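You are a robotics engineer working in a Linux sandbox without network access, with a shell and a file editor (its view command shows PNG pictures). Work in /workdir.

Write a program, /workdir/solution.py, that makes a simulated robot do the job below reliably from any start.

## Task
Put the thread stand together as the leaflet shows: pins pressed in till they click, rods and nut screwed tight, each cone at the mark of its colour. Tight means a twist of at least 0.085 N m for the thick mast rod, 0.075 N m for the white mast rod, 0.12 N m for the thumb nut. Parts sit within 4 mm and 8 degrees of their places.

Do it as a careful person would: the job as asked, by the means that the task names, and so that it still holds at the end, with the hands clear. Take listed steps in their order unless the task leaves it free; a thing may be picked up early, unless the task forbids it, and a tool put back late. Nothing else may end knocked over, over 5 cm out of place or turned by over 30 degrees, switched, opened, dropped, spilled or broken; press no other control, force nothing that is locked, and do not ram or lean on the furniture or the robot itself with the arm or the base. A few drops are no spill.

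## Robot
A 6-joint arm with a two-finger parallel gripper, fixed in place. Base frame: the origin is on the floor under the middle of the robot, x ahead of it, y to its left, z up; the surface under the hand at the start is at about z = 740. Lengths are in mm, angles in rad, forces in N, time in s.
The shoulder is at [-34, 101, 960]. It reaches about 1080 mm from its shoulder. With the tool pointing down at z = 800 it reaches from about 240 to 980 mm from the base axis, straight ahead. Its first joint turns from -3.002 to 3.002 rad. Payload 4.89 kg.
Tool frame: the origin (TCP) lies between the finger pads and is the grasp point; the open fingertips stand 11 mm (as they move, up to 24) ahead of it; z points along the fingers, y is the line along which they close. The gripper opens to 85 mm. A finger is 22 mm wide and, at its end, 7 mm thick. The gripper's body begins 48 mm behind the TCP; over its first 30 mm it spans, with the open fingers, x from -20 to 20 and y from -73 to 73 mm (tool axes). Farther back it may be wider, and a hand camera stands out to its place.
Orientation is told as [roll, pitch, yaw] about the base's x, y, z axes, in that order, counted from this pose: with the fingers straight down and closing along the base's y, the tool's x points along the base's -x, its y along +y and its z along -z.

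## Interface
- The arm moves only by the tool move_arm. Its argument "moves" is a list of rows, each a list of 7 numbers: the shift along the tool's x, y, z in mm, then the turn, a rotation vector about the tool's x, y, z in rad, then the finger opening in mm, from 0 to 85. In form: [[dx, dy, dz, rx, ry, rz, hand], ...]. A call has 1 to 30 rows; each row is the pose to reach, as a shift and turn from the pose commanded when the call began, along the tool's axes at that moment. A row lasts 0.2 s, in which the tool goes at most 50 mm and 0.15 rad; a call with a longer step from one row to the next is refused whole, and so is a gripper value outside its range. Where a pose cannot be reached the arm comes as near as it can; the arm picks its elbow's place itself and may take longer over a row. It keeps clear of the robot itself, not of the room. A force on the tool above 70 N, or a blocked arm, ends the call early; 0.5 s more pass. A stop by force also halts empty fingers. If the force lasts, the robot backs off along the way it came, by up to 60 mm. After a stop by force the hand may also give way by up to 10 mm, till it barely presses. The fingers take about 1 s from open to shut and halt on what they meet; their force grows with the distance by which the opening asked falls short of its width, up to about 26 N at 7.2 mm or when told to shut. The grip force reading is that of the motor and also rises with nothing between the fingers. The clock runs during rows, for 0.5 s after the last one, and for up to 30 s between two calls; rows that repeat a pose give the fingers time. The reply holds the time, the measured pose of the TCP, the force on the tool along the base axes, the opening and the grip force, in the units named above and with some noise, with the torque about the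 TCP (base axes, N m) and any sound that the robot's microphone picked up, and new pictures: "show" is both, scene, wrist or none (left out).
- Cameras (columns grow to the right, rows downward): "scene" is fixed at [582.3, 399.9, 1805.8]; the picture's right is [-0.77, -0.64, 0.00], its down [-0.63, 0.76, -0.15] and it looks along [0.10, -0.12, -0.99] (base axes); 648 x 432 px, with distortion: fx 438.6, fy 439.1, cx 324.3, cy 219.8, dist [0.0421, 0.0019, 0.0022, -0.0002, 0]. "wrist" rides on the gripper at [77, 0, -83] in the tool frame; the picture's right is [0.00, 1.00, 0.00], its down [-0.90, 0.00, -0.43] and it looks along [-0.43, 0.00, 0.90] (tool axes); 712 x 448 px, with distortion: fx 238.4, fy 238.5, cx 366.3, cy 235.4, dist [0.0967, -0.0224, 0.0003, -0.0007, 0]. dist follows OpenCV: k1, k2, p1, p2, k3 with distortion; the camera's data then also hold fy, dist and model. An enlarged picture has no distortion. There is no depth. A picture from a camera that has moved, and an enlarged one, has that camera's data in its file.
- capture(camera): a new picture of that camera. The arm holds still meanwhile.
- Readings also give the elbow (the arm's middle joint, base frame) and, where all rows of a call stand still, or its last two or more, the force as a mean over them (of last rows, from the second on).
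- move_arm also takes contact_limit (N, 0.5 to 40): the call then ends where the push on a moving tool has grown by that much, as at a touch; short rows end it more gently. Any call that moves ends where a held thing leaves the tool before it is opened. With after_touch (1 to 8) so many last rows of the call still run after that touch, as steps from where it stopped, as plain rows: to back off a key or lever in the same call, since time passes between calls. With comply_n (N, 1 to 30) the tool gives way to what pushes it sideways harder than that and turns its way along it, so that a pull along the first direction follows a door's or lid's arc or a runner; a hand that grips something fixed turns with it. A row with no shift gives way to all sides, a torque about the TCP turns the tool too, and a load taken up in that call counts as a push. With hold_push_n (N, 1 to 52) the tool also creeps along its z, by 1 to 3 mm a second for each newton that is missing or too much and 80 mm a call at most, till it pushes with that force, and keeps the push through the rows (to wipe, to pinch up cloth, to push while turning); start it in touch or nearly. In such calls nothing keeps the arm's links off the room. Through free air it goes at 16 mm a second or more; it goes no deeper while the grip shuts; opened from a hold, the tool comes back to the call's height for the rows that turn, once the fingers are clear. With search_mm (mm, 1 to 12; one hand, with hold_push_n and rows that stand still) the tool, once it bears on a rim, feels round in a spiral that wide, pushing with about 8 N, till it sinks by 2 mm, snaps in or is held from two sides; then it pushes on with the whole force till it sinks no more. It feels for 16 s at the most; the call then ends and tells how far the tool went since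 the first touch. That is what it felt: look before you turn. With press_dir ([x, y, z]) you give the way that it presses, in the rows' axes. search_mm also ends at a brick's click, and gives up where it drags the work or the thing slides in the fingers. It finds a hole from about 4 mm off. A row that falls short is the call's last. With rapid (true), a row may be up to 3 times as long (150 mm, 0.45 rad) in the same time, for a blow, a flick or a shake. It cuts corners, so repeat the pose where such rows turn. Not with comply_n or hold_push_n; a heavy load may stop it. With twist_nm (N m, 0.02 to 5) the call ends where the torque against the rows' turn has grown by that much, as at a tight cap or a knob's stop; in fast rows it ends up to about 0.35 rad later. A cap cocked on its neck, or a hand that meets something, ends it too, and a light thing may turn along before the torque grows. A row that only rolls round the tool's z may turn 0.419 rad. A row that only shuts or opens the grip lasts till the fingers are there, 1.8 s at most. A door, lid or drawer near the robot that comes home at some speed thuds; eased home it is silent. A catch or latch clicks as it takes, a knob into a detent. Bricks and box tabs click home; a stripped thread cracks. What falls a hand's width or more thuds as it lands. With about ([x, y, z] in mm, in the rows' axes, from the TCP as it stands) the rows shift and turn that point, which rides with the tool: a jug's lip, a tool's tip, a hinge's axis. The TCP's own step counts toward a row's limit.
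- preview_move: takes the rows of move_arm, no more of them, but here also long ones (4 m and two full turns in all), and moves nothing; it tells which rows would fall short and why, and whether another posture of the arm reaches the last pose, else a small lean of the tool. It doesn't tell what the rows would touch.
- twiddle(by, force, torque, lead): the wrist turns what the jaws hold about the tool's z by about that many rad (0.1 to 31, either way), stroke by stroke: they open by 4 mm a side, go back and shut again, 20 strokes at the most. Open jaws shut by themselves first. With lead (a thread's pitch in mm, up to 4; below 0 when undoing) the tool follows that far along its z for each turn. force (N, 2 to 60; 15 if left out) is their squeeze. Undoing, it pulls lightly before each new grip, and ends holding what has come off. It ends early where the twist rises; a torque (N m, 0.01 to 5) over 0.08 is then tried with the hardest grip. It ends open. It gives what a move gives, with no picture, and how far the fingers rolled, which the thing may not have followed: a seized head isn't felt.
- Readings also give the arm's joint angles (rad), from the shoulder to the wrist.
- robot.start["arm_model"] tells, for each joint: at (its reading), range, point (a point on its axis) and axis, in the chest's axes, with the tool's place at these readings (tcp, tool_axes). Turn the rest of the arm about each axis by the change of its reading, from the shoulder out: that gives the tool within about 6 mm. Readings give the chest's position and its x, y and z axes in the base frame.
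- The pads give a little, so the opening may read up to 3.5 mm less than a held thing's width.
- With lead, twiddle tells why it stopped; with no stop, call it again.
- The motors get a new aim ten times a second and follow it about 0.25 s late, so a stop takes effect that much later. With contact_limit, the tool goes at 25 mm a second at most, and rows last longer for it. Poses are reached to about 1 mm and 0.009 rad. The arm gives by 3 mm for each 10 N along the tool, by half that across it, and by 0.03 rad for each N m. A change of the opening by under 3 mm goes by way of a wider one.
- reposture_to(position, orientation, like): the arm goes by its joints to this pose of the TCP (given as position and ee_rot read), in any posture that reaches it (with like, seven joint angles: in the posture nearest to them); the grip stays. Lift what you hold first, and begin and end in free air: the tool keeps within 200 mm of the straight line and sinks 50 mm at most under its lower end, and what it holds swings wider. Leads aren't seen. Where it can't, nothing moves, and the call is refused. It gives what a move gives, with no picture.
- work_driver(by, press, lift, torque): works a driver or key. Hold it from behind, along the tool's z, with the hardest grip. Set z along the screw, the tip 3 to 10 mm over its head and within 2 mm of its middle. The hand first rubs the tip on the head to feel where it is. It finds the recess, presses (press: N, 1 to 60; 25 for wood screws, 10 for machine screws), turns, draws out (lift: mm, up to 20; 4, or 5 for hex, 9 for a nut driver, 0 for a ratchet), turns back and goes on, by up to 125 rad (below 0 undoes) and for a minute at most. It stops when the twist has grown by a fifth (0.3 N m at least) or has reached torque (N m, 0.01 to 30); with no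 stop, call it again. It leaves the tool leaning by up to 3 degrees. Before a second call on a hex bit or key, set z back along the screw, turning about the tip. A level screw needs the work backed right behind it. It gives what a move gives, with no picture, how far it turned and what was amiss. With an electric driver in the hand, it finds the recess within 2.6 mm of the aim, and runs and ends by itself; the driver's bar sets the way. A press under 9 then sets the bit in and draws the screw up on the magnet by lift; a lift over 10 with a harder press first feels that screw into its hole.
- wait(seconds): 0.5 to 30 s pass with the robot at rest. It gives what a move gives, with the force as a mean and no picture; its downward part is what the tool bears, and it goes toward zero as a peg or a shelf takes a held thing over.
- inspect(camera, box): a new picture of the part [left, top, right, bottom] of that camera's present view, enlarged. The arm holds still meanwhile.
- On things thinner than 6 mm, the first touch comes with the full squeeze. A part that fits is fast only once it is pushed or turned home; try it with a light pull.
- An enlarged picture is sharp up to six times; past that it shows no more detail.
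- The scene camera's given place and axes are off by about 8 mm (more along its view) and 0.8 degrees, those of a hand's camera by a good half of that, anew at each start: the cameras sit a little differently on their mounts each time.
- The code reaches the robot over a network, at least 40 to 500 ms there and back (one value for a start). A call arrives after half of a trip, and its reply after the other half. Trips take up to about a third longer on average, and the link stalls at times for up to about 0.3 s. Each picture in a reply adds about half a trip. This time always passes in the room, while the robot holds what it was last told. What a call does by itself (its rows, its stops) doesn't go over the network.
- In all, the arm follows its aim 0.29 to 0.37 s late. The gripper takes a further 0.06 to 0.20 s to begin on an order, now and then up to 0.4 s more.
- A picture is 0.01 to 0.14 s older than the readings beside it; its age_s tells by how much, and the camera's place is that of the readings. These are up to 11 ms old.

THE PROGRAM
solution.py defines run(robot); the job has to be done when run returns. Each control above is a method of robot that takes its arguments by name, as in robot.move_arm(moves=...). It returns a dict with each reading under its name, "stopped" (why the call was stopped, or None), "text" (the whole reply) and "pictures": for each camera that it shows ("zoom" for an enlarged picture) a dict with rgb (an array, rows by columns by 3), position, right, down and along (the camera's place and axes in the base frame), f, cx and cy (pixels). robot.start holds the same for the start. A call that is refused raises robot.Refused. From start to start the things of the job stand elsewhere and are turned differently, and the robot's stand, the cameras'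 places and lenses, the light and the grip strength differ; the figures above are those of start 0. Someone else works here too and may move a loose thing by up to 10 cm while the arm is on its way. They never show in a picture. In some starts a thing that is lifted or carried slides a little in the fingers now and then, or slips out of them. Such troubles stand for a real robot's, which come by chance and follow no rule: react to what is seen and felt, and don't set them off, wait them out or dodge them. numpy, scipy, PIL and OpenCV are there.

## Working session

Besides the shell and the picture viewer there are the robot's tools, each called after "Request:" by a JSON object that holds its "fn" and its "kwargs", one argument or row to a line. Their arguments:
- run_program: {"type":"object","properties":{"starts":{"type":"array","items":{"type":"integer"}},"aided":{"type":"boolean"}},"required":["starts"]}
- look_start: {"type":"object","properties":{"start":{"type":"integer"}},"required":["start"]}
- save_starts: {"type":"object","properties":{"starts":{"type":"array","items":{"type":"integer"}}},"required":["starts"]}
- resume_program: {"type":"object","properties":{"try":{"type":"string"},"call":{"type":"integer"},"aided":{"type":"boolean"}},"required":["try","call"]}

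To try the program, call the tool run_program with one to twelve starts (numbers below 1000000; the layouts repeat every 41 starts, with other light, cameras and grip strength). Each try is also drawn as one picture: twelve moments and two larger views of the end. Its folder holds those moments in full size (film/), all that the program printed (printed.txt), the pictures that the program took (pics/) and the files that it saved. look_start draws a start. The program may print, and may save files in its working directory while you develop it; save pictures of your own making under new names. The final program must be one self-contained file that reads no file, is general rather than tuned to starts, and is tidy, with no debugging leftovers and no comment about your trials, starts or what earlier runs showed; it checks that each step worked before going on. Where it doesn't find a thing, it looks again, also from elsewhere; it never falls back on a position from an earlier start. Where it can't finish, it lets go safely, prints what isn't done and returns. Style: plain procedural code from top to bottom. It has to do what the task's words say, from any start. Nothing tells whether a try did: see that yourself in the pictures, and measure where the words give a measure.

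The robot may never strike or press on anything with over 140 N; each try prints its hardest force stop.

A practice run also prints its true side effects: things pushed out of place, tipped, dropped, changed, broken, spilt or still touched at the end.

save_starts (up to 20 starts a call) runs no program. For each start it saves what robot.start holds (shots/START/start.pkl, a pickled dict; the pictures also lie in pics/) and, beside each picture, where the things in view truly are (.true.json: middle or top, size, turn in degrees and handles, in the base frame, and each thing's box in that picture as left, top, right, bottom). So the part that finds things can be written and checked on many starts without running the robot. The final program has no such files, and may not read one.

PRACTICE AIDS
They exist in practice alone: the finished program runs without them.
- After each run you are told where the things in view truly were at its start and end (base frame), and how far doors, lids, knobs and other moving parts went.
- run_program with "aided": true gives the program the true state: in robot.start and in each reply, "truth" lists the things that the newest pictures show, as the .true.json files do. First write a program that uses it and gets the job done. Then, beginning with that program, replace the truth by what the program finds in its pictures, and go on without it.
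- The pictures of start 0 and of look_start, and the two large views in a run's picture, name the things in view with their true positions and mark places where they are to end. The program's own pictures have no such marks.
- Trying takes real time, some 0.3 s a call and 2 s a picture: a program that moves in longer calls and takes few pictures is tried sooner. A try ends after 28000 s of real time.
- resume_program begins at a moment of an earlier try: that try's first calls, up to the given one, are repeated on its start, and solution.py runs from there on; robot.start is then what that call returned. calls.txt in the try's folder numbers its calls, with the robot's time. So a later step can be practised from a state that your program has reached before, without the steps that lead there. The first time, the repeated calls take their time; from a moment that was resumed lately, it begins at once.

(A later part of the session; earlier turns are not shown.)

```bash
cd /workdir && ls && python3 summ.py 031 start35 | sed 's/the //g; s/NOTE //g; s/DROP.*{/{/' | cut -c1-250 | head -80; wc -l src/*.py
```

```text
__pycache__
build.sh
dev
mont.py
pic.py
pics
runs
shots
solution.py
src
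start0
summ.py
tmp
tr.sh
== 031_start35
   29 thick rod: DROP thick rod slipped out of fingers tcp [ 602.5 -172.7  918.8] base [ 603.3 -172.6  739.7] set() !44 thick rod slipped out of fingers
   44 thick rod: search 2 spots found(lean90 ) putdown@87 !96 thick rod has to be gripped anew
   234 pin: [p62 mv-3.9,-0.1 lean4.5] -0.2 2.4c
   268 pin: !282 fingers did not shut on pin
   282 pin: search 3 spots no found(lean90 ) putdown@323 !332 pin has to be gripped anew
   366 pin: search 4 spots no no found(lean5 ) -0.4 3.2c
   533 green cone: rimq0.0 15.2
   555 blue cone: rimq0.0 15.3
   15 src/10_head.py
  176 src/20_arm.py
   33 src/25_shape.py
  144 src/30_camera.py
  274 src/35_things.py
   33 src/40_calibrate.py
  217 src/45_find.py
  140 src/50_clear.py
  158 src/55_look.py
  170 src/57_lost.py
  212 src/60_pick.py
  286 src/70_fit.py
   84 src/90_main.py
 1942 total
```

```bash
cd /workdir && cat src/10_head.py src/20_arm.py src/25_shape.py
```

```text
"""Assemble the thread stand: thick rod, pins, holders, cones, white rod, guide ring, thumb nut.

Lengths are in mm and angles in rad. A hand pose is [x, y, z, yaw, tilt]: the fingers always
close along a level line, and a positive tilt points them away from the hand camera.
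"""
from copy import copy
from itertools import combinations, product
from types import SimpleNamespace

import cv2
import numpy as np
from scipy import ndimage
from scipy.optimize import least_squares
from scipy.spatial.transform import Rotation

# ---------------------------------------------------------------- arm

SHOULDER = np.array([60.0, 0.0, 960.0])
UPPER_ARM, FOREARM, WRIST_SIDE, WRIST_LINK, WRIST_TO_TCP = 425.0, 392.0, 134.0, 100.0, 242.0
ROBOT_POLE = np.array([-80.0, -167.0, 960.0])
TOOL_DOWN = np.diag([-1.0, 1.0, -1.0])
UP = np.array([0.0, 0.0, 1.0])


class Trouble(Exception):
    """A step did not work out; the message says what was seen or felt."""


def wrap(angle, period=2 * np.pi):
    return (angle + period / 2) % period - period / 2


def heading(angle):
    return np.array([np.cos(angle), np.sin(angle), 0.0])


def bearing(vector):
    return np.arctan2(vector[1], vector[0])


def tool_axes(pose):
    c, s, ct, st = np.cos(pose[3]), np.sin(pose[3]), np.cos(pose[4]), np.sin(pose[4])
    return np.array([[-c * ct, -s, c * st], [-s * ct, c, s * st], [-st, 0.0, -ct]])


def arm_links(pose):
    """Elbow, wrist joints and last joint angle for a pose, or None if it is out of reach."""
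    axes = tool_axes(pose)
    wrist = pose[:3] - WRIST_TO_TCP * axes[:, 2]
    radius = np.hypot(*(wrist - SHOULDER)[:2])
    if radius < WRIST_SIDE + 60:
        return None
    swing = bearing(wrist - SHOULDER) - np.arcsin(WRIST_SIDE / radius)
    ahead, side = heading(swing), heading(swing + np.pi / 2)
    link = np.cross(side, axes[:, 2])
    if np.linalg.norm(link) < 0.35:
        return None
    link /= np.linalg.norm(link)
    corner = wrist + WRIST_LINK * link
    out, rise = (corner - SHOULDER) @ ahead, corner[2] - SHOULDER[2]
    span = np.hypot(out, rise)
    if not 150 < span < UPPER_ARM + FOREARM - 1.5 or (rise < -20 and out < 265):
        return None
    lift = np.arctan2(rise, out) + np.arccos(
        (span ** 2 + UPPER_ARM ** 2 - FOREARM ** 2) / (2 * span * UPPER_ARM))
    roll = np.arctan2(np.cross(link, axes[:, 0]) @ axes[:, 2], link @ axes[:, 0])
    roll = swing - pose[3] + wrap(roll - swing + pose[3])
    if abs(roll) > 2.98 or not -2.3 < swing < 2.0:
        return None
    elbow_out = UPPER_ARM * np.cos(lift)
    pole_out, pole_side = (ROBOT_POLE - SHOULDER) @ ahead, (ROBOT_POLE - SHOULDER) @ side
    if (np.hypot(max(elbow_out - pole_out, pole_out - out, 0), pole_side) < 88
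            or np.hypot(elbow_out - pole_out, max(33 - pole_side, pole_side - WRIST_SIDE, 0)) < 120):
        return None
    elbow = SHOULDER + elbow_out * ahead + UPPER_ARM * np.sin(lift) * UP
    return SimpleNamespace(elbow=elbow, forearm_end=corner - WRIST_SIDE * side, corner=corner,
                           wrist=wrist, roll=roll, stretch=span)


def natural_yaw(point):
    """The yaw with the last joint in the middle of its range: the camera is on the robot's side."""
    offset = np.asarray(point)[:2] - SHOULDER[:2]
    return bearing(offset) - np.arcsin(min(1.0, WRIST_SIDE / np.hypot(*offset)))


def hand_pose(point, yaw, tilt=0.0):
    middle = natural_yaw(point)
    return np.array([*point, middle + wrap(yaw - middle), tilt])


def note_reply(job, reply):
    job.reply = reply
    job.tcp = np.array(reply["position"], float)
    job.axes = Rotation.from_euler("xyz", reply["ee_rot"]).as_matrix() @ TOOL_DOWN
    job.width = reply["gripper_width"]
    job.sounds += " ".join(line for line in reply["text"].split("\n") if line.startswith("heard"))
    if job.held:
        job.held.foot, job.held.axes = job.tcp + job.axes @ job.grip_foot, job.axes @ job.grip_axes


def note_grip(job):
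    """Note where the held thing sits in the hand; the fingers centre it."""
    job.grip_foot, job.grip_axes = (job.held.foot - job.tcp) @ job.axes, job.axes.T @ job.held.axes
    job.grip_foot[1] = 0.0
    axis = job.grip_axes[:, 2]
    job.grip_axes = Rotation.from_rotvec(np.cross(axis, axis * [1, 0, 1])).as_matrix() @ job.grip_axes


def adopt_measured_pose(job):
    """Take the measured pose as the commanded one, after a call that chose its own end."""
    job.aim, job.aim_axes, job.trust = job.tcp.copy(), job.axes.copy(), 1
    swing, roll = job.reply["joint angles"][0], job.reply["joint angles"][6]
    yaw = bearing(job.axes[:, 1]) - np.pi / 2
    tilt = np.arctan2(job.axes[:, 2] @ heading(yaw), -job.axes[2, 2])
    job.pose = np.array([*job.tcp, swing - roll + wrap(yaw - swing + roll), tilt])


def check_held(job):
    """Raise if the fingers have shut on nothing."""
    mean_force(job, 1.0)
    if job.width < job.grip_width / 2:
        lost, job.held = job.held, None
        lost.place = "unseen"
        set_fingers(job, 20)
        raise Trouble(f"the {lost.name} slipped out of the fingers")


def send_rows(job, poses, **options):
    """One call through these poses. Returns why it ended early, or None."""
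    rows = [[*(job.aim_axes.T @ (pose[:3] - job.aim)),
             *Rotation.from_matrix(job.aim_axes.T @ tool_axes(pose)).as_rotvec(), job.opening]
            for pose in poses]
    first = job.pose
    note_reply(job, job.robot.move_arm(moves=np.round(rows, 4).tolist(), **options))
    stop = job.reply["stopped"]
    if not stop and "out of reach" in job.reply["text"]:
        stop = "out of reach"
    if job.held and (job.width < job.grip_width / 2 or "left the tool" in (stop or "")):
        adopt_measured_pose(job)
        check_held(job)
    if stop and "row's line" in stop and np.allclose(first[3:], poses[-1][3:], atol=0.02):
        way = poses[-1][:3] - first[:3]
        share = (job.tcp - first[:3]) @ way / max(way @ way, 1e-9)
        job.pose, job.trust = np.array([*(first[:3] + share * way), *poses[-1][3:]]), 3
    elif stop:
        adopt_measured_pose(job)
        return stop
    else:
        job.pose = np.array(poses[-1], float)
    job.aim, job.aim_axes = job.pose[:3].copy(), tool_axes(job.pose)
    if not stop and np.linalg.norm(job.reply["wrist_force"]) < 2.5:
        job.trust = min(job.trust + 1, 12)
        slip = Rotation.from_matrix(job.axes @ job.aim_axes.T).as_rotvec()
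        job.aim += (job.tcp - job.aim) / job.trust
        job.aim_axes = Rotation.from_rotvec(slip / job.trust).as_matrix() @ job.aim_axes
    return stop


def move(job, *waypoints, step=45.0, turn=0.13, settle=1, **options):
    """Go through the waypoints in straight lines, easing in and out of fast moves."""
    corners = np.array([job.pose, *waypoints], float)
    legs = np.diff(corners, axis=0)
    rows = np.maximum(np.linalg.norm(legs[:, :3], axis=1) / step, np.linalg.norm(legs[:, 3:], axis=1) / turn)
    marks = np.concatenate([[0.0], np.cumsum(rows + 1e-6)])
    count = max(1, int(np.ceil(marks[-1] - 0.01)))
    for part in np.array_split(np.arange(count), -(-count // 24)):
        shares = np.ones(len(part))
        if step > 10 and len(part) > 1:
            shares = np.concatenate([[0.35, 0.65], shares[2:], [0.65, 0.35]])
        at = (part[0] + np.cumsum(shares)) * marks[-1] / count
        poses = list(np.stack([np.interp(at, marks, column) for column in corners.T], axis=1))
        stop = send_rows(job, poses + [poses[-1]] * settle, **options)
        if stop:
            return stop
    return None


def shifted(pose, shift):
    return pose + np.array([*shift, 0.0, 0.0])


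def set_fingers(job, opening):
    job.opening = float(np.clip(opening, 0.0, 85.0))
    note_reply(job, job.robot.move_arm(moves=[[0, 0, 0, 0, 0, 0, job.opening]]))


def mean_force(job, seconds=0.6):
    note_reply(job, job.robot.wait(seconds=seconds))
    return np.array(job.reply.get("mean force", job.reply["wrist_force"]), float)


def fingertip_lead(opening):
    """How far the fingertips stand ahead of the TCP."""
    return np.sqrt(57.5 ** 2 - (opening / 2 - 5.7) ** 2) - 33.2


def hand_balls(opening):
    """Rows of x, y, z and radius, in tool axes, that cover the fingers, the gripper and the camera."""
    half, tip = opening / 2, fingertip_lead(opening)
    finger = [[x, half + y, tip - z, 0] for x in (-11, -4, 4, 11) for y in (0, 7.5) for z in (0, 9, 18, 27)]
    finger += [[x, half + 13.5, tip - z, 0] for x in (-7, 0, 7) for z in (5, 14, 23)]
    finger += [[x, half + y, tip - z, 7] for x in (-7, 7) for y, z in ((8, 37), (16, 45), (25, 51))]
    finger += [[x, y, z, 8] for x in (-12, 12) for y, z in ((half + 8, tip - 45), (half / 2 + 10, tip / 2 - 61))]
    finger += [[x, y, z, 8] for x in (-6, 6) for y, z in ((half / 2 + 43, tip - 68), (58, tip - 88))]
    middle = [[0, 0, -76, 22], [0, 0, -105, 39], [0, 0, -140, 41], [0, 0, -180, 43], [0, 0, -215, 46],
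              [50, 0, -112, 22], [82, 0, -98, 26]]
    middle += [[*(32 * heading(angle))[:2], -89, 11] for angle in np.arange(12) * np.pi / 6]
    return np.array(finger + [[x, -y, z, r] for x, y, z, r in finger] + middle, float)


def arm_balls(pose, balls):
    """The hand's balls and those of the arm's links in the base frame, or None if out of reach."""
    links = arm_links(pose)
    if links is None:
        return None
    side = links.corner - links.forearm_end
    chain = [(links.wrist, 1.25 * links.corner - 0.25 * links.wrist, 58, 4), (links.corner, links.forearm_end, 58, 3),
             (1.12 * links.forearm_end - 0.12 * links.elbow, links.elbow, 56, 9),
             (links.elbow + side, SHOULDER + side, 66, 7), (links.elbow, links.elbow + side, 68, 2)]
    rows = [np.column_stack([np.linspace(start, end, count), np.full(count, radius)])
            for start, end, radius, count in chain]
    return np.vstack([np.column_stack([pose[:3] + balls[:, :3] @ tool_axes(pose).T, balls[:, 3]]), *rows])
```

```bash
cd /workdir && cat src/30_camera.py src/35_things.py src/40_calibrate.py
```

```text
# ---------------------------------------------------------------- cameras

WOOD_CHROMA = np.array([0.28, -0.37])
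TABLE_HEIGHT, SCENE_REACH = 740.0, 580.0


def make_view(picture, mount=np.zeros(6), whole=None, hand=None):
    """A picture with its camera's pose, corrected by a shift and a turn in the camera's own axes.
    An enlarged picture is told its whole picture, and one from the hand where the fingers are."""
    axes = np.stack([picture["right"], picture["down"], picture["along"]], axis=1)
    return SimpleNamespace(
        rgb=picture["rgb"], given=picture, centre=picture["position"] + axes @ mount[:3],
        axes=axes @ Rotation.from_rotvec(mount[3:]).as_matrix(),
        focal=np.array([picture["f"], picture.get("fy", picture["f"])]),
        middle=np.array([picture["cx"], picture["cy"]]) - 0.5, dist=picture.get("dist"),
        native_focal=(whole or picture)["f"], hand=hand, edges={}, tones=None, wood=None)


def project(view, points):
    """Pixel columns and rows of points; points behind or far beside the camera land far outside."""
    local = (np.asarray(points, float) - view.centre) @ view.axes
    depth = np.maximum(local[..., 2], 1e-3)
    x, y = local[..., 0] / depth, local[..., 1] / depth
    if view.dist is not None:
        k1, k2, p1, p2, k3 = view.dist
        r2 = np.minimum(x * x + y * y, 3.2)
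        gain = 1 + r2 * (k1 + r2 * (k2 + r2 * k3))
        x, y = (x * gain + 2 * p1 * x * y + p2 * (r2 + 2 * x * x),
                y * gain + 2 * p2 * x * y + p1 * (r2 + 2 * y * y))
    return np.clip(np.stack([x, y], axis=-1) * view.focal + view.middle, -2e4, 2e4)


def unproject(view, pixels, height):
    """Where the rays through these pixels meet the level plane at this height."""
    flat = (np.asarray(pixels, float).reshape(-1, 2) - view.middle) / view.focal
    if view.dist is not None:
        flat = cv2.undistortPoints(flat[:, None], np.eye(3), np.asarray(view.dist, float))[:, 0]
    rays = np.column_stack([flat, np.ones(len(flat))]) @ view.axes.T
    return view.centre + rays * ((height - view.centre[2]) / np.minimum(rays[:, 2], -1e-3))[:, None]


def sample(image, pixels):
    """Image values at pixel positions of any shape; zero outside the image."""
    flat = np.asarray(pixels, np.float32).reshape(-1, 2)
    padded = np.zeros((-(-len(flat) // 1024) * 1024, 2), np.float32)
    padded[:len(flat)] = flat
    values = cv2.remap(image, padded.reshape(-1, 1024, 2), None, cv2.INTER_LINEAR)
    return values.reshape(-1, *image.shape[2:])[:len(flat)].reshape(pixels.shape[:-1] + image.shape[2:])


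def in_picture(view, pixels, border=2):
    rows, columns = view.rgb.shape[:2]
    return np.all((pixels >= border) & (pixels <= np.array([columns, rows]) - 1 - border), axis=-1)


def level_grid(centre, half, cell):
    """Points of a square level grid; rows run along y and columns along x."""
    ticks = np.arange(-round(half / cell), round(half / cell) + 1) * cell
    x, y = np.meshgrid(centre[0] + ticks, centre[1] + ticks)
    return np.stack([x, y, np.full_like(x, centre[2])], axis=-1)


def log_colours(rgb):
    """Per pixel: log of red over green, log of blue over green, log of brightness."""
    linear = rgb.astype(np.float32) + 4.0
    logs = np.log(linear)
    return np.stack([logs[..., 0] - logs[..., 1], logs[..., 2] - logs[..., 1],
                     np.log(linear.mean(axis=-1))], axis=-1)


def wood_colour(rgb):
    """Log colour of the table top, as the most common colour near that of wood."""
    logs = log_colours(rgb[::3, ::3]).reshape(-1, 3)
    logs = logs[logs[:, 2] > np.percentile(logs[:, 2], 50)]
    chroma = WOOD_CHROMA
    for radius in (0.32, 0.22, 0.15, 0.1, 0.07, 0.07):
        near = np.linalg.norm(logs[:, :2] - chroma, axis=1) < radius
        if near.any():
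            chroma = np.median(logs[near, :2], axis=0)
    return np.array([*chroma, np.median(logs[near if near.any() else slice(None), 2])], np.float32)


def box_around(view, points, margin):
    """The picture box, of the picture's own shape and at most six times enlarged, that holds the points."""
    size = np.array(view.rgb.shape[1::-1], float)
    pixels = project(view, points)
    low, high = pixels.min(axis=0) - margin, pixels.max(axis=0) + margin
    extent = size * np.clip(((high - low) / size).max(), 1 / 6, 1.0)
    corner = np.clip((low + high - extent) / 2, 0, size - extent)
    return [int(round(value)) for value in (*corner, *(corner + extent))]


def hand_view(job, pose=None):
    """The hand camera's view, without a new picture, for the present or a planned pose."""
    tcp, axes = (job.tcp, job.axes) if pose is None else (pose[:3], tool_axes(pose))
    view = make_view(job.hand_picture, job.mount)
    turn = axes @ job.hand_picture_axes.T
    view.centre, view.axes = tcp + turn @ (view.centre - job.hand_picture_tcp), turn @ view.axes
    return view


def take_hand_picture(job, points=None, margin=12):
    """A picture from the hand camera, enlarged about the points if there are any."""
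    if points is None:
        picture = job.robot.capture(camera="wrist")["pictures"]["wrist"]
    else:
        box = box_around(hand_view(job), points, margin)
        picture = job.robot.inspect(camera="wrist", box=box)["pictures"]["zoom"]
    view = make_view(picture, job.mount, job.hand_picture, (job.tcp, job.axes, job.width))
    view.wood = job.hand_wood
    return view


def take_scene_mosaic(job, zoom=3):
    """One sharp picture of the table, always of the same frame, joined from enlarged tiles."""
    whole = make_view(job.robot.start["pictures"]["scene"])
    size = np.array(whole.rgb.shape[1::-1])
    half = whole.focal * SCENE_REACH / (whole.centre[2] - TABLE_HEIGHT)
    low, high = (np.clip(whole.middle + side * half, 0, size).astype(int) for side in (-1, 1))
    tile = size // zoom + 8
    counts = np.maximum(np.ceil((high - low - 8) / (tile - 8)), 1).astype(int)
    joined = dict(whole.given, f=whole.focal[0] * zoom, cx=(whole.given["cx"] - low[0]) * zoom,
                  cy=(whole.given["cy"] - low[1]) * zoom, dist=None)
    joined["fy"] = joined["f"]
    shape = tuple(int(n) for n in (high - low) * zoom)
    total, weight = np.zeros((shape[1], shape[0], 3), np.float32), np.zeros(shape[::-1], np.float32)
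    for left in np.linspace(low[0], max(low[0], high[0] - tile[0]), counts[0]):
        for top in np.linspace(low[1], max(low[1], high[1] - tile[1]), counts[1]):
            corner = np.minimum([left, top], size - tile).astype(int)
            box = [*corner.tolist(), *(corner + tile).tolist()]
            part = job.robot.inspect(camera="scene", box=box)["pictures"]["zoom"]
            scale = joined["f"] / part["f"]
            warp = np.array([[scale, 0, joined["cx"] - 0.5 - scale * (part["cx"] - 0.5)],
                             [0, scale, joined["cy"] - 0.5 - scale * (part["cy"] - 0.5)]])
            feather = np.minimum(ndimage.distance_transform_cdt(np.pad(np.ones(part["rgb"].shape[:2]), 1))[1:-1, 1:-1],
                                 20).astype(np.float32)
            total += cv2.warpAffine(part["rgb"] * feather[..., None], warp, shape)
            weight += cv2.warpAffine(feather, warp, shape)
    joined["rgb"] = np.round(total / np.maximum(weight, 1e-6)[..., None]).astype(np.uint8)
    view = make_view(joined, job.scene_mount, whole.given)
    view.wood, view.arm_pose = wood_colour(view.rgb), job.pose
    return view


# ---------------------------------------------------------------- things and their outlines

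COLOURS = ("red", "green", "blue")
SOCKET_RADIUS, DOT_RADIUS, BASE_HEIGHT = 52.0, 84.0, 16.0
RACK_HOLES = [(-100.0, "pin"), (-55.0, "pin"), (-10.0, "pin"), (45.0, "thick rod"), (100.0, "white rod")]
RACKED, RACK_FLOOR = ("pin", "thick rod", "white rod"), 5.0
WALL_GAP, LEAFLET_HEIGHT = 22.0, 270.0
THIRDS = np.arange(3) * 2 * np.pi / 3


def make_shape(slices, rims, lines=(), bulk=(), stretch=0.0):
    """A turned shape. Slices are [bottom, top, bottom radius, top radius]; rims are level circles
    [x, y, height, radius]; lines are straight edges; bulk is further room that the thing takes."""
    return SimpleNamespace(slices=np.array(slices, float), rims=rims, lines=lines, stretch=stretch,
                           bulk=np.array([*slices, *bulk], float), height=max(row[1] for row in slices))


BASE_MARKS = [(*(distance * heading(angle))[:2], BASE_HEIGHT, radius) for angle in THIRDS
              for distance, radius in ((SOCKET_RADIUS, 12.3), (DOT_RADIUS, 5.0))]
RING_EYES = [(*(50.7 * heading(angle))[:2], 6, 4.1) for angle in np.arange(6) * np.pi / 3]
SHAPES = {
    "base": make_shape([[0, 14, 92, 92], [14, 16, 92, 90], [16, 28, 3, 3]], [(0, 0, 14, 92), *BASE_MARKS]),
    "rack": make_shape([[0, 20, 25, 25]], [], stretch=110.0, lines=[
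        [(-125, side, 18), (125, side, 18)] for side in (-25, 25)] + [
        [(end, -25, 18), (end, 25, 18)] for end in (-125, 125)]),
    "pin": make_shape([[2, 68, 4, 4], [0, 2, 2.4, 4], [68, 70, 4, 2.4]],
                      [(0, 0, 0, 2.4), (0, 0, 1.8, 3.9), (0, 0, 70, 2.4)]),
    "thick rod": make_shape([[0, 84.6, 9, 9], [84.6, 97, 2.9, 2.9]],
                            [(0, 0, 0.6, 9), (0, 0, 85, 8.25), (0, 0, 97, 1.8)]),
    "white rod": make_shape([[0, 74.6, 8, 8], [74.6, 96, 2.9, 2.9]],
                            [(0, 0, 0.6, 8), (0, 0, 75, 7.25), (0, 0, 96, 1.8)]),
    "holder": make_shape([[0, 9, 15.8, 15.4], [9, 31, 15.4, 12.1], [31, 36, 12.1, 9.6]],
                         [(0, 0, 0, 5.9), (0, 0, 0.5, 15.65), (0, 0, 36, 9.45), (0, 0, 36, 5.9),
                          (0, 0, 34.3, 4.35)]),
    "cone": make_shape([[0, 3, 26, 26], [3, 11, 21, 21], [11, 76, 25.2, 19.6], [76, 79, 19.6, 18],
                        [79, 85, 12.2, 11.7]],
                       [(0, 0, 0.5, 26), (0, 0, 11.3, 25.2), (0, 0, 79, 18), (0, 0, 80, 12.2), (0, 0, 85, 11.6),
                        (0, 0, 85, 8.4)]),
    "ring": make_shape([[0, 12, 12.5, 12.5]],
                       [(0, 0, 12, 12.2), (0, 0, 12, 3.5), (0, 0, 6, 44.4), (0, 0, 6, 47), *RING_EYES],
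                       lines=[[distance * heading(angle) + side * heading(angle + np.pi / 2) + 6 * UP
                               for distance in (15, 43)] for angle in THIRDS for side in (-1.1, 1.1)],
                       bulk=[[4, 8, 57, 57]]),
    "nut": make_shape([[0, 4.5, 7.5, 7.5], [4.5, 15, 12.9, 12.9], [15, 16, 12.9, 11.8]],
                      [(0, 0, 0, 3.9), (0, 0, 0.3, 7.3), (0, 0, 5, 12.85), (0, 0, 16, 11.8), (0, 0, 16, 3.35)]),
}


def turned(yaw):
    return Rotation.from_rotvec(yaw * UP).as_matrix()


def leaning(yaw, lean):
    """Axes that lean from the upright toward a heading."""
    return Rotation.from_rotvec(lean * heading(yaw + np.pi / 2)).as_matrix()


class Thing:
    """A thing stands on its foot and points along the last of its axes.
    Its place is "unseen", "loose", "held", "seated" (on the stand) or "done"."""

    def __init__(self, kind, foot, axes=np.eye(3), colour=None, place="loose"):
        self.kind, self.colour, self.shape = kind, colour, SHAPES[kind]
        self.name = f"{colour} {kind}" if colour else kind
        self.foot, self.axes, self.place = np.array(foot, float), np.array(axes), place
        self.first_foot, self.tried_grasps = self.foot, []


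def point_on(thing, height):
    return thing.foot + height * thing.axes[:, 2]


def middle_of(thing):
    return point_on(thing, thing.shape.height / 2)


def height_span(thing):
    """The heights of a thing's lowest and highest points."""
    centres = thing.foot[2] + thing.shape.bulk[:, :2] * thing.axes[2, 2]
    rises = thing.shape.bulk[:, 2:] * np.hypot(*thing.axes[:2, 2])
    return (centres - rises).min(), (centres + rises).max()


def hull_of(thing, slices):
    """Points on the surface of these slices of a thing."""
    return thing.foot + np.array([
        radius * heading(angle) + height * UP for bottom, top, bottom_radius, top_radius in slices
        for height, radius in np.linspace((bottom, bottom_radius), (top, top_radius), 3)
        for angle in np.linspace(0, 2 * np.pi, 4 + int(radius / 3), endpoint=False)]) @ thing.axes.T


def gaps_to(thing, points, slices):
    """Distances from the points to these slices of a thing; below zero inside."""
    local = (points - thing.foot) @ thing.axes
    spread = np.hypot(np.maximum(np.abs(local[..., 0]) - thing.shape.stretch, 0), local[..., 1])
    gaps = np.inf
    for bottom, top, bottom_radius, top_radius in slices:
        beside = spread - np.interp(local[..., 2], (bottom, top), (bottom_radius, top_radius))
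        beyond = np.maximum(bottom - local[..., 2], local[..., 2] - top)
        gaps = np.minimum(gaps, np.hypot(np.maximum(beside, 0), np.maximum(beyond, 0))
                          + np.minimum(np.maximum(beside, beyond), 0))
    return gaps


def in_base_frame(thing, outline):
    return np.hstack([thing.foot + outline[:, :3] @ thing.axes.T, outline[:, 3:] @ thing.axes.T])


def circle_outline(rim, spacing):
    x, y, height, radius = rim
    angles = np.linspace(0, 2 * np.pi, int(np.clip(2 * np.pi * radius / spacing, 16, 72)), endpoint=False)
    c, s = np.cos(angles), np.sin(angles)
    return np.column_stack([x + radius * c, y + radius * s, np.full_like(c, height), -s, c, 0 * c])


def outline_of(thing, view, spacing=2.0, sides=True):
    """Rows of a point and a tangent, in the base frame, along the thing's edges as the camera sees them."""
    eye = (view.centre - thing.foot) @ thing.axes
    lines = list(thing.shape.lines)
    for bottom, top, bottom_radius, top_radius in thing.shape.slices:
        level = bottom_radius + (top_radius - bottom_radius) * (eye[2] - bottom) / (top - bottom)
        if sides and not thing.shape.stretch and abs(level) < 0.95 * np.hypot(*eye[:2]):
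            for side in (-1, 1):
                way = heading(bearing(eye) + side * np.arccos(level / np.hypot(*eye[:2])))
                lines.append([bottom_radius * way + bottom * UP, top_radius * way + top * UP])
    rows = [circle_outline(rim, spacing) for rim in thing.shape.rims]
    for start, end in np.array(lines, float).reshape(-1, 2, 3):
        seen = np.linalg.norm(np.cross(end - start, eye - start)) / np.linalg.norm(eye - start)
        count = int(np.clip(seen / spacing, 1, 40))
        points = start + np.outer((np.arange(count) + 0.5) / count, end - start)
        rows.append(np.hstack([points, np.tile((end - start) / np.linalg.norm(end - start), (count, 1))]))
    return in_base_frame(thing, np.vstack(rows))


def behind_hand(view, points):
    """Which of the points the fingers and their links hide from the hand camera."""
    tcp, axes, opening = view.hand
    sight = points - view.centre
    lengths = np.linalg.norm(sight, axis=1)[:, None]
    rays = view.centre + sight[:, None] * np.minimum(np.arange(60, 150, 1.5) / lengths, 1)[..., None]
    x, y, z = np.moveaxis((rays - tcp) @ axes, -1, 0)
    out, back = np.abs(y) - opening / 2, fingertip_lead(opening) - z
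    return (((np.abs(x) < 12) & (out > -0.5) & (out < 9) & (back > -1))
            | ((np.abs(x) < 10) & (out > 0) & (out < 15) & (back > 18))
            | ((np.abs(x) < 18) & (out > np.minimum(-0.5, (44 - back) * opening / 85)) & (back > 36)
               & (out < 1.1 * back - 29) & (np.abs(y) < 74))
            | ((np.abs(x) < 22) & (np.abs(y) < 70) & (z < -52))).any(axis=1)


def visible_part(outline, view, things):
    """The outline's rows that are in the picture and hidden neither by the things nor by the hand."""
    outline = outline[in_picture(view, project(view, outline[:, :3]), 4)]
    sight = view.centre - outline[:, :3]
    sight /= np.linalg.norm(sight, axis=1)[:, None]
    rays = outline[:, None, :3] + sight[:, None] * np.geomspace(1.5, 200, 56)[:, None]
    hidden = behind_hand(view, outline[:, :3]) if view.hand else np.zeros(len(outline), bool)
    for thing in things:
        if len(outline) and np.linalg.norm(thing.foot - outline[0, :3]) < 350:
            hidden |= (gaps_to(thing, rays, thing.shape.slices) < -0.35).any(axis=1)
    return outline[~hidden]


def edge_map(view, blur):
    """Per pixel, the colour gradients' structure tensor, scaled so that a faint edge gives about one."""
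    if blur not in view.edges:
        mix = np.float32([[1.3, -1.3, 0], [0, -1.3, 1.3], [1 / 3, 1 / 3, 1 / 3]])
        tones = cv2.GaussianBlur(view.rgb.astype(np.float32) @ mix.T, (0, 0), blur)
        faint = (cv2.GaussianBlur(tones[..., 2], (0, 0), 5 * blur)[..., None] + 12) * np.float32(0.014 / blur)
        across, down = (cv2.Sobel(tones, cv2.CV_32F, *order, scale=0.125) / faint for order in ((1, 0), (0, 1)))
        view.edges[blur] = np.stack([(a * b).sum(axis=-1) for a, b in
                                     ((across, across), (across, down), (down, down))], axis=-1)
    return view.edges[blur]


def edge_strength(edges, pixels, normals):
    """How much the colour changes along the normals at these pixels, less its change across them."""
    xx, xy, yy = np.moveaxis(sample(edges, pixels), -1, 0)
    nx, ny = normals[..., 0], normals[..., 1]
    along = xx * nx * nx + 2 * xy * nx * ny + yy * ny * ny
    return np.sqrt(np.maximum(along - 2 * (xx + yy - along), 0))


def displaced(outline, pivot, motion):
    turn = Rotation.from_rotvec(motion[3:]).as_matrix()
    return np.hstack([pivot + (outline[:, :3] - pivot) @ turn.T + motion[:3], outline[:, 3:] @ turn.T])


def displace(thing, pivot, motion):
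    turn = Rotation.from_rotvec(motion[3:]).as_matrix()
    thing.foot, thing.axes = pivot + turn @ (thing.foot - pivot) + motion[:3], turn @ thing.axes


def outline_in_picture(view, outline):
    pixels = project(view, outline[:, :3])
    tangents = project(view, outline[:, :3] + 0.2 * outline[:, 3:]) - pixels
    return pixels, tangents[:, ::-1] * [1, -1] / (np.linalg.norm(tangents, axis=1)[:, None] + 1e-9)


def edge_scores(view, outline, pivot, motions, blur):
    """For each of many small motions about the pivot, how much of the outline then lies on edges."""
    few = outline[::-(-len(outline) // 120)]
    sweeps = np.eye(6)[:, None, :3] + np.cross(np.eye(6)[:, None, 3:], few[:, :3] - pivot)
    strength = edge_strength(edge_map(view, blur), project(view, few[:, :3] + np.tensordot(motions, sweeps, 1)),
                             outline_in_picture(view, few)[1])
    return (strength / (strength + 1.5)).mean(axis=1)


def fit_outline(view, outline, pivot, freedoms):
    """Move an outline onto the picture's edges. Each freedom is a shift and a turn about the pivot, as
    large as it may be. Returns the motion found and the share of the outline that lies on an edge."""
    if len(outline) < 10:
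        return np.zeros(6), 0.0
    freedoms = np.array(freedoms, float)
    pixel = np.median(np.linalg.norm(outline[:, :3] - view.centre, axis=1)) / view.focal[0]
    grain = float(np.clip(np.round(view.focal[0] / view.native_focal * 0.3, 1), 0.8, 1.6))
    sweeps = freedoms[:2, None, :3] + np.cross(freedoms[:2, None, 3:], outline[:, :3] - pivot)
    reach = np.linalg.norm(sweeps, axis=2).max(axis=1)
    coarse = max(grain, 0.5 * np.round(max(0.5, reach.max() / 40) / pixel / 0.5))
    steps = [np.linspace(-1, 1, 2 * int(np.ceil(size / (coarse * pixel))) + 1) for size in reach]
    trials = np.stack(np.meshgrid(*steps), axis=-1).reshape(-1, 2)
    scores = edge_scores(view, outline, pivot, trials @ freedoms[:2], coarse)
    amounts = np.zeros(len(freedoms))
    amounts[:2] = trials[np.argmax(scores - 0.02 * (trials ** 2).sum(axis=1))]
    tolerance = max(0.45 / pixel, grain)
    for span in (4.0, 2.5, 1.5, 1.5):
        pixels, normals = outline_in_picture(view, displaced(outline, pivot, amounts @ freedoms))
        offsets = np.linspace(-span, span, 25) * tolerance
        strength = edge_strength(edge_map(view, grain), pixels[:, None] + offsets[:, None] * normals[:, None],
                                 normals[:, None])
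        left, middle, right = strength[:, :-2], strength[:, 1:-1], strength[:, 2:]
        merit = middle / (middle + 1.5) * ((middle > left) & (middle >= right))
        best = np.argmax(merit * np.exp(-(offsets[1:-1] / span / tolerance) ** 2), axis=1)
        left, middle, right, merit = (a[np.arange(len(best)), best] for a in (left, middle, right, merit))
        found = offsets[best + 1] + (offsets[1] - offsets[0]) * np.clip(
            (right - left) / (4 * middle - 2 * left - 2 * right + 1e-9), -0.5, 0.5)
        for _ in range(3):
            def misses(values):
                moved = project(view, displaced(outline, pivot, values @ freedoms)[:, :3])
                return (np.sum((moved - pixels) * normals, axis=1) - found) / tolerance
            miss = misses(amounts)
            slopes = np.column_stack([(misses(amounts + 1e-3 * unit) - miss) / 1e-3 for unit in np.eye(len(amounts))])
            weights = merit / (1 + (1.2 * miss / span) ** 2)
            amounts -= np.linalg.solve(slopes.T @ (weights[:, None] * slopes) + 2 * np.eye(len(amounts)),
                                       slopes.T @ (weights * miss) + 2 * amounts)
    return amounts @ freedoms, float(np.mean((np.abs(misses(amounts)) < 1) * np.clip(merit / 0.5, 0, 1)))


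def shift_by(vector):
    return [*vector, 0, 0, 0]


def turn_by(vector):
    return [0, 0, 0, *vector]


def level_freedoms(reach, turn=0.0):
    return [shift_by((reach, 0, 0)), shift_by((0, reach, 0)), turn_by(turn * UP)]


def lean_freedoms(angle):
    return [turn_by((angle, 0, 0)), turn_by((0, angle, 0))]


def fit_things(view, things, freedoms, others=(), pivot=None, **detail):
    """Move things as one body onto their edges in the picture. Returns the share of edges found."""
    pivot = things[0].foot.copy() if pivot is None else pivot
    outline = visible_part(np.vstack([outline_of(thing, view, **detail) for thing in things]),
                           view, [*things, *others])
    motion, quality = fit_outline(view, outline, pivot, freedoms)
    for thing in things:
        displace(thing, pivot, motion)
    return quality


def solve_mount(views, base):
    """The hand camera's error on its mount and the base's true place, from views of the base's marks.
    Returns the mount, and how far the marks then miss, in mm; the base is moved."""
    values = np.array([0, 0, 0, 0, 0, 0, *base.foot, bearing(base.axes[:, 0])])
    for reach in (25.0, 5.0):
        sightings = []
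        for raw in views:
            view = make_view(raw.given, values[:6], {"f": raw.native_focal}, raw.hand)
            view.edges = raw.edges
            seen = Thing("base", values[6:9], turned(values[9]))
            for size in (reach, 5.0):
                fit_things(view, [seen], level_freedoms(size, 0.05) + [[0, 0, 12, 0, 0, 0]])
            for mark in BASE_MARKS:
                middle = seen.foot + seen.axes @ mark[:3]
                outline = visible_part(in_base_frame(seen, circle_outline(mark, 1.0)), view, [])
                motion, quality = fit_outline(view, outline, middle, level_freedoms(3.0))
                if quality > 0.6 and len(outline) > 4 * mark[3]:
                    sightings.append((raw.given, mark[:3], project(view, middle + motion[:3])))
        if len(sightings) < 15:
            return values[:6], np.inf

        def misses(trial):
            rows = [trial[:6] / [60, 60, 60, 0.1, 0.1, 0.1]]
            for picture, mark, pixel in sightings:
                view, point = make_view(picture, trial[:6]), trial[6:9] + turned(trial[9]) @ mark
                rows.append((project(view, point) - pixel) / view.focal * np.linalg.norm(point - view.centre))
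            return np.concatenate(rows)
        solution = least_squares(misses, values, loss="soft_l1", f_scale=0.15, x_scale="jac")
        values = solution.x
    base.foot, base.axes = values[6:9], turned(values[9])
    return values[:6], float(np.percentile(np.abs(solution.fun[6:]), 80))
```

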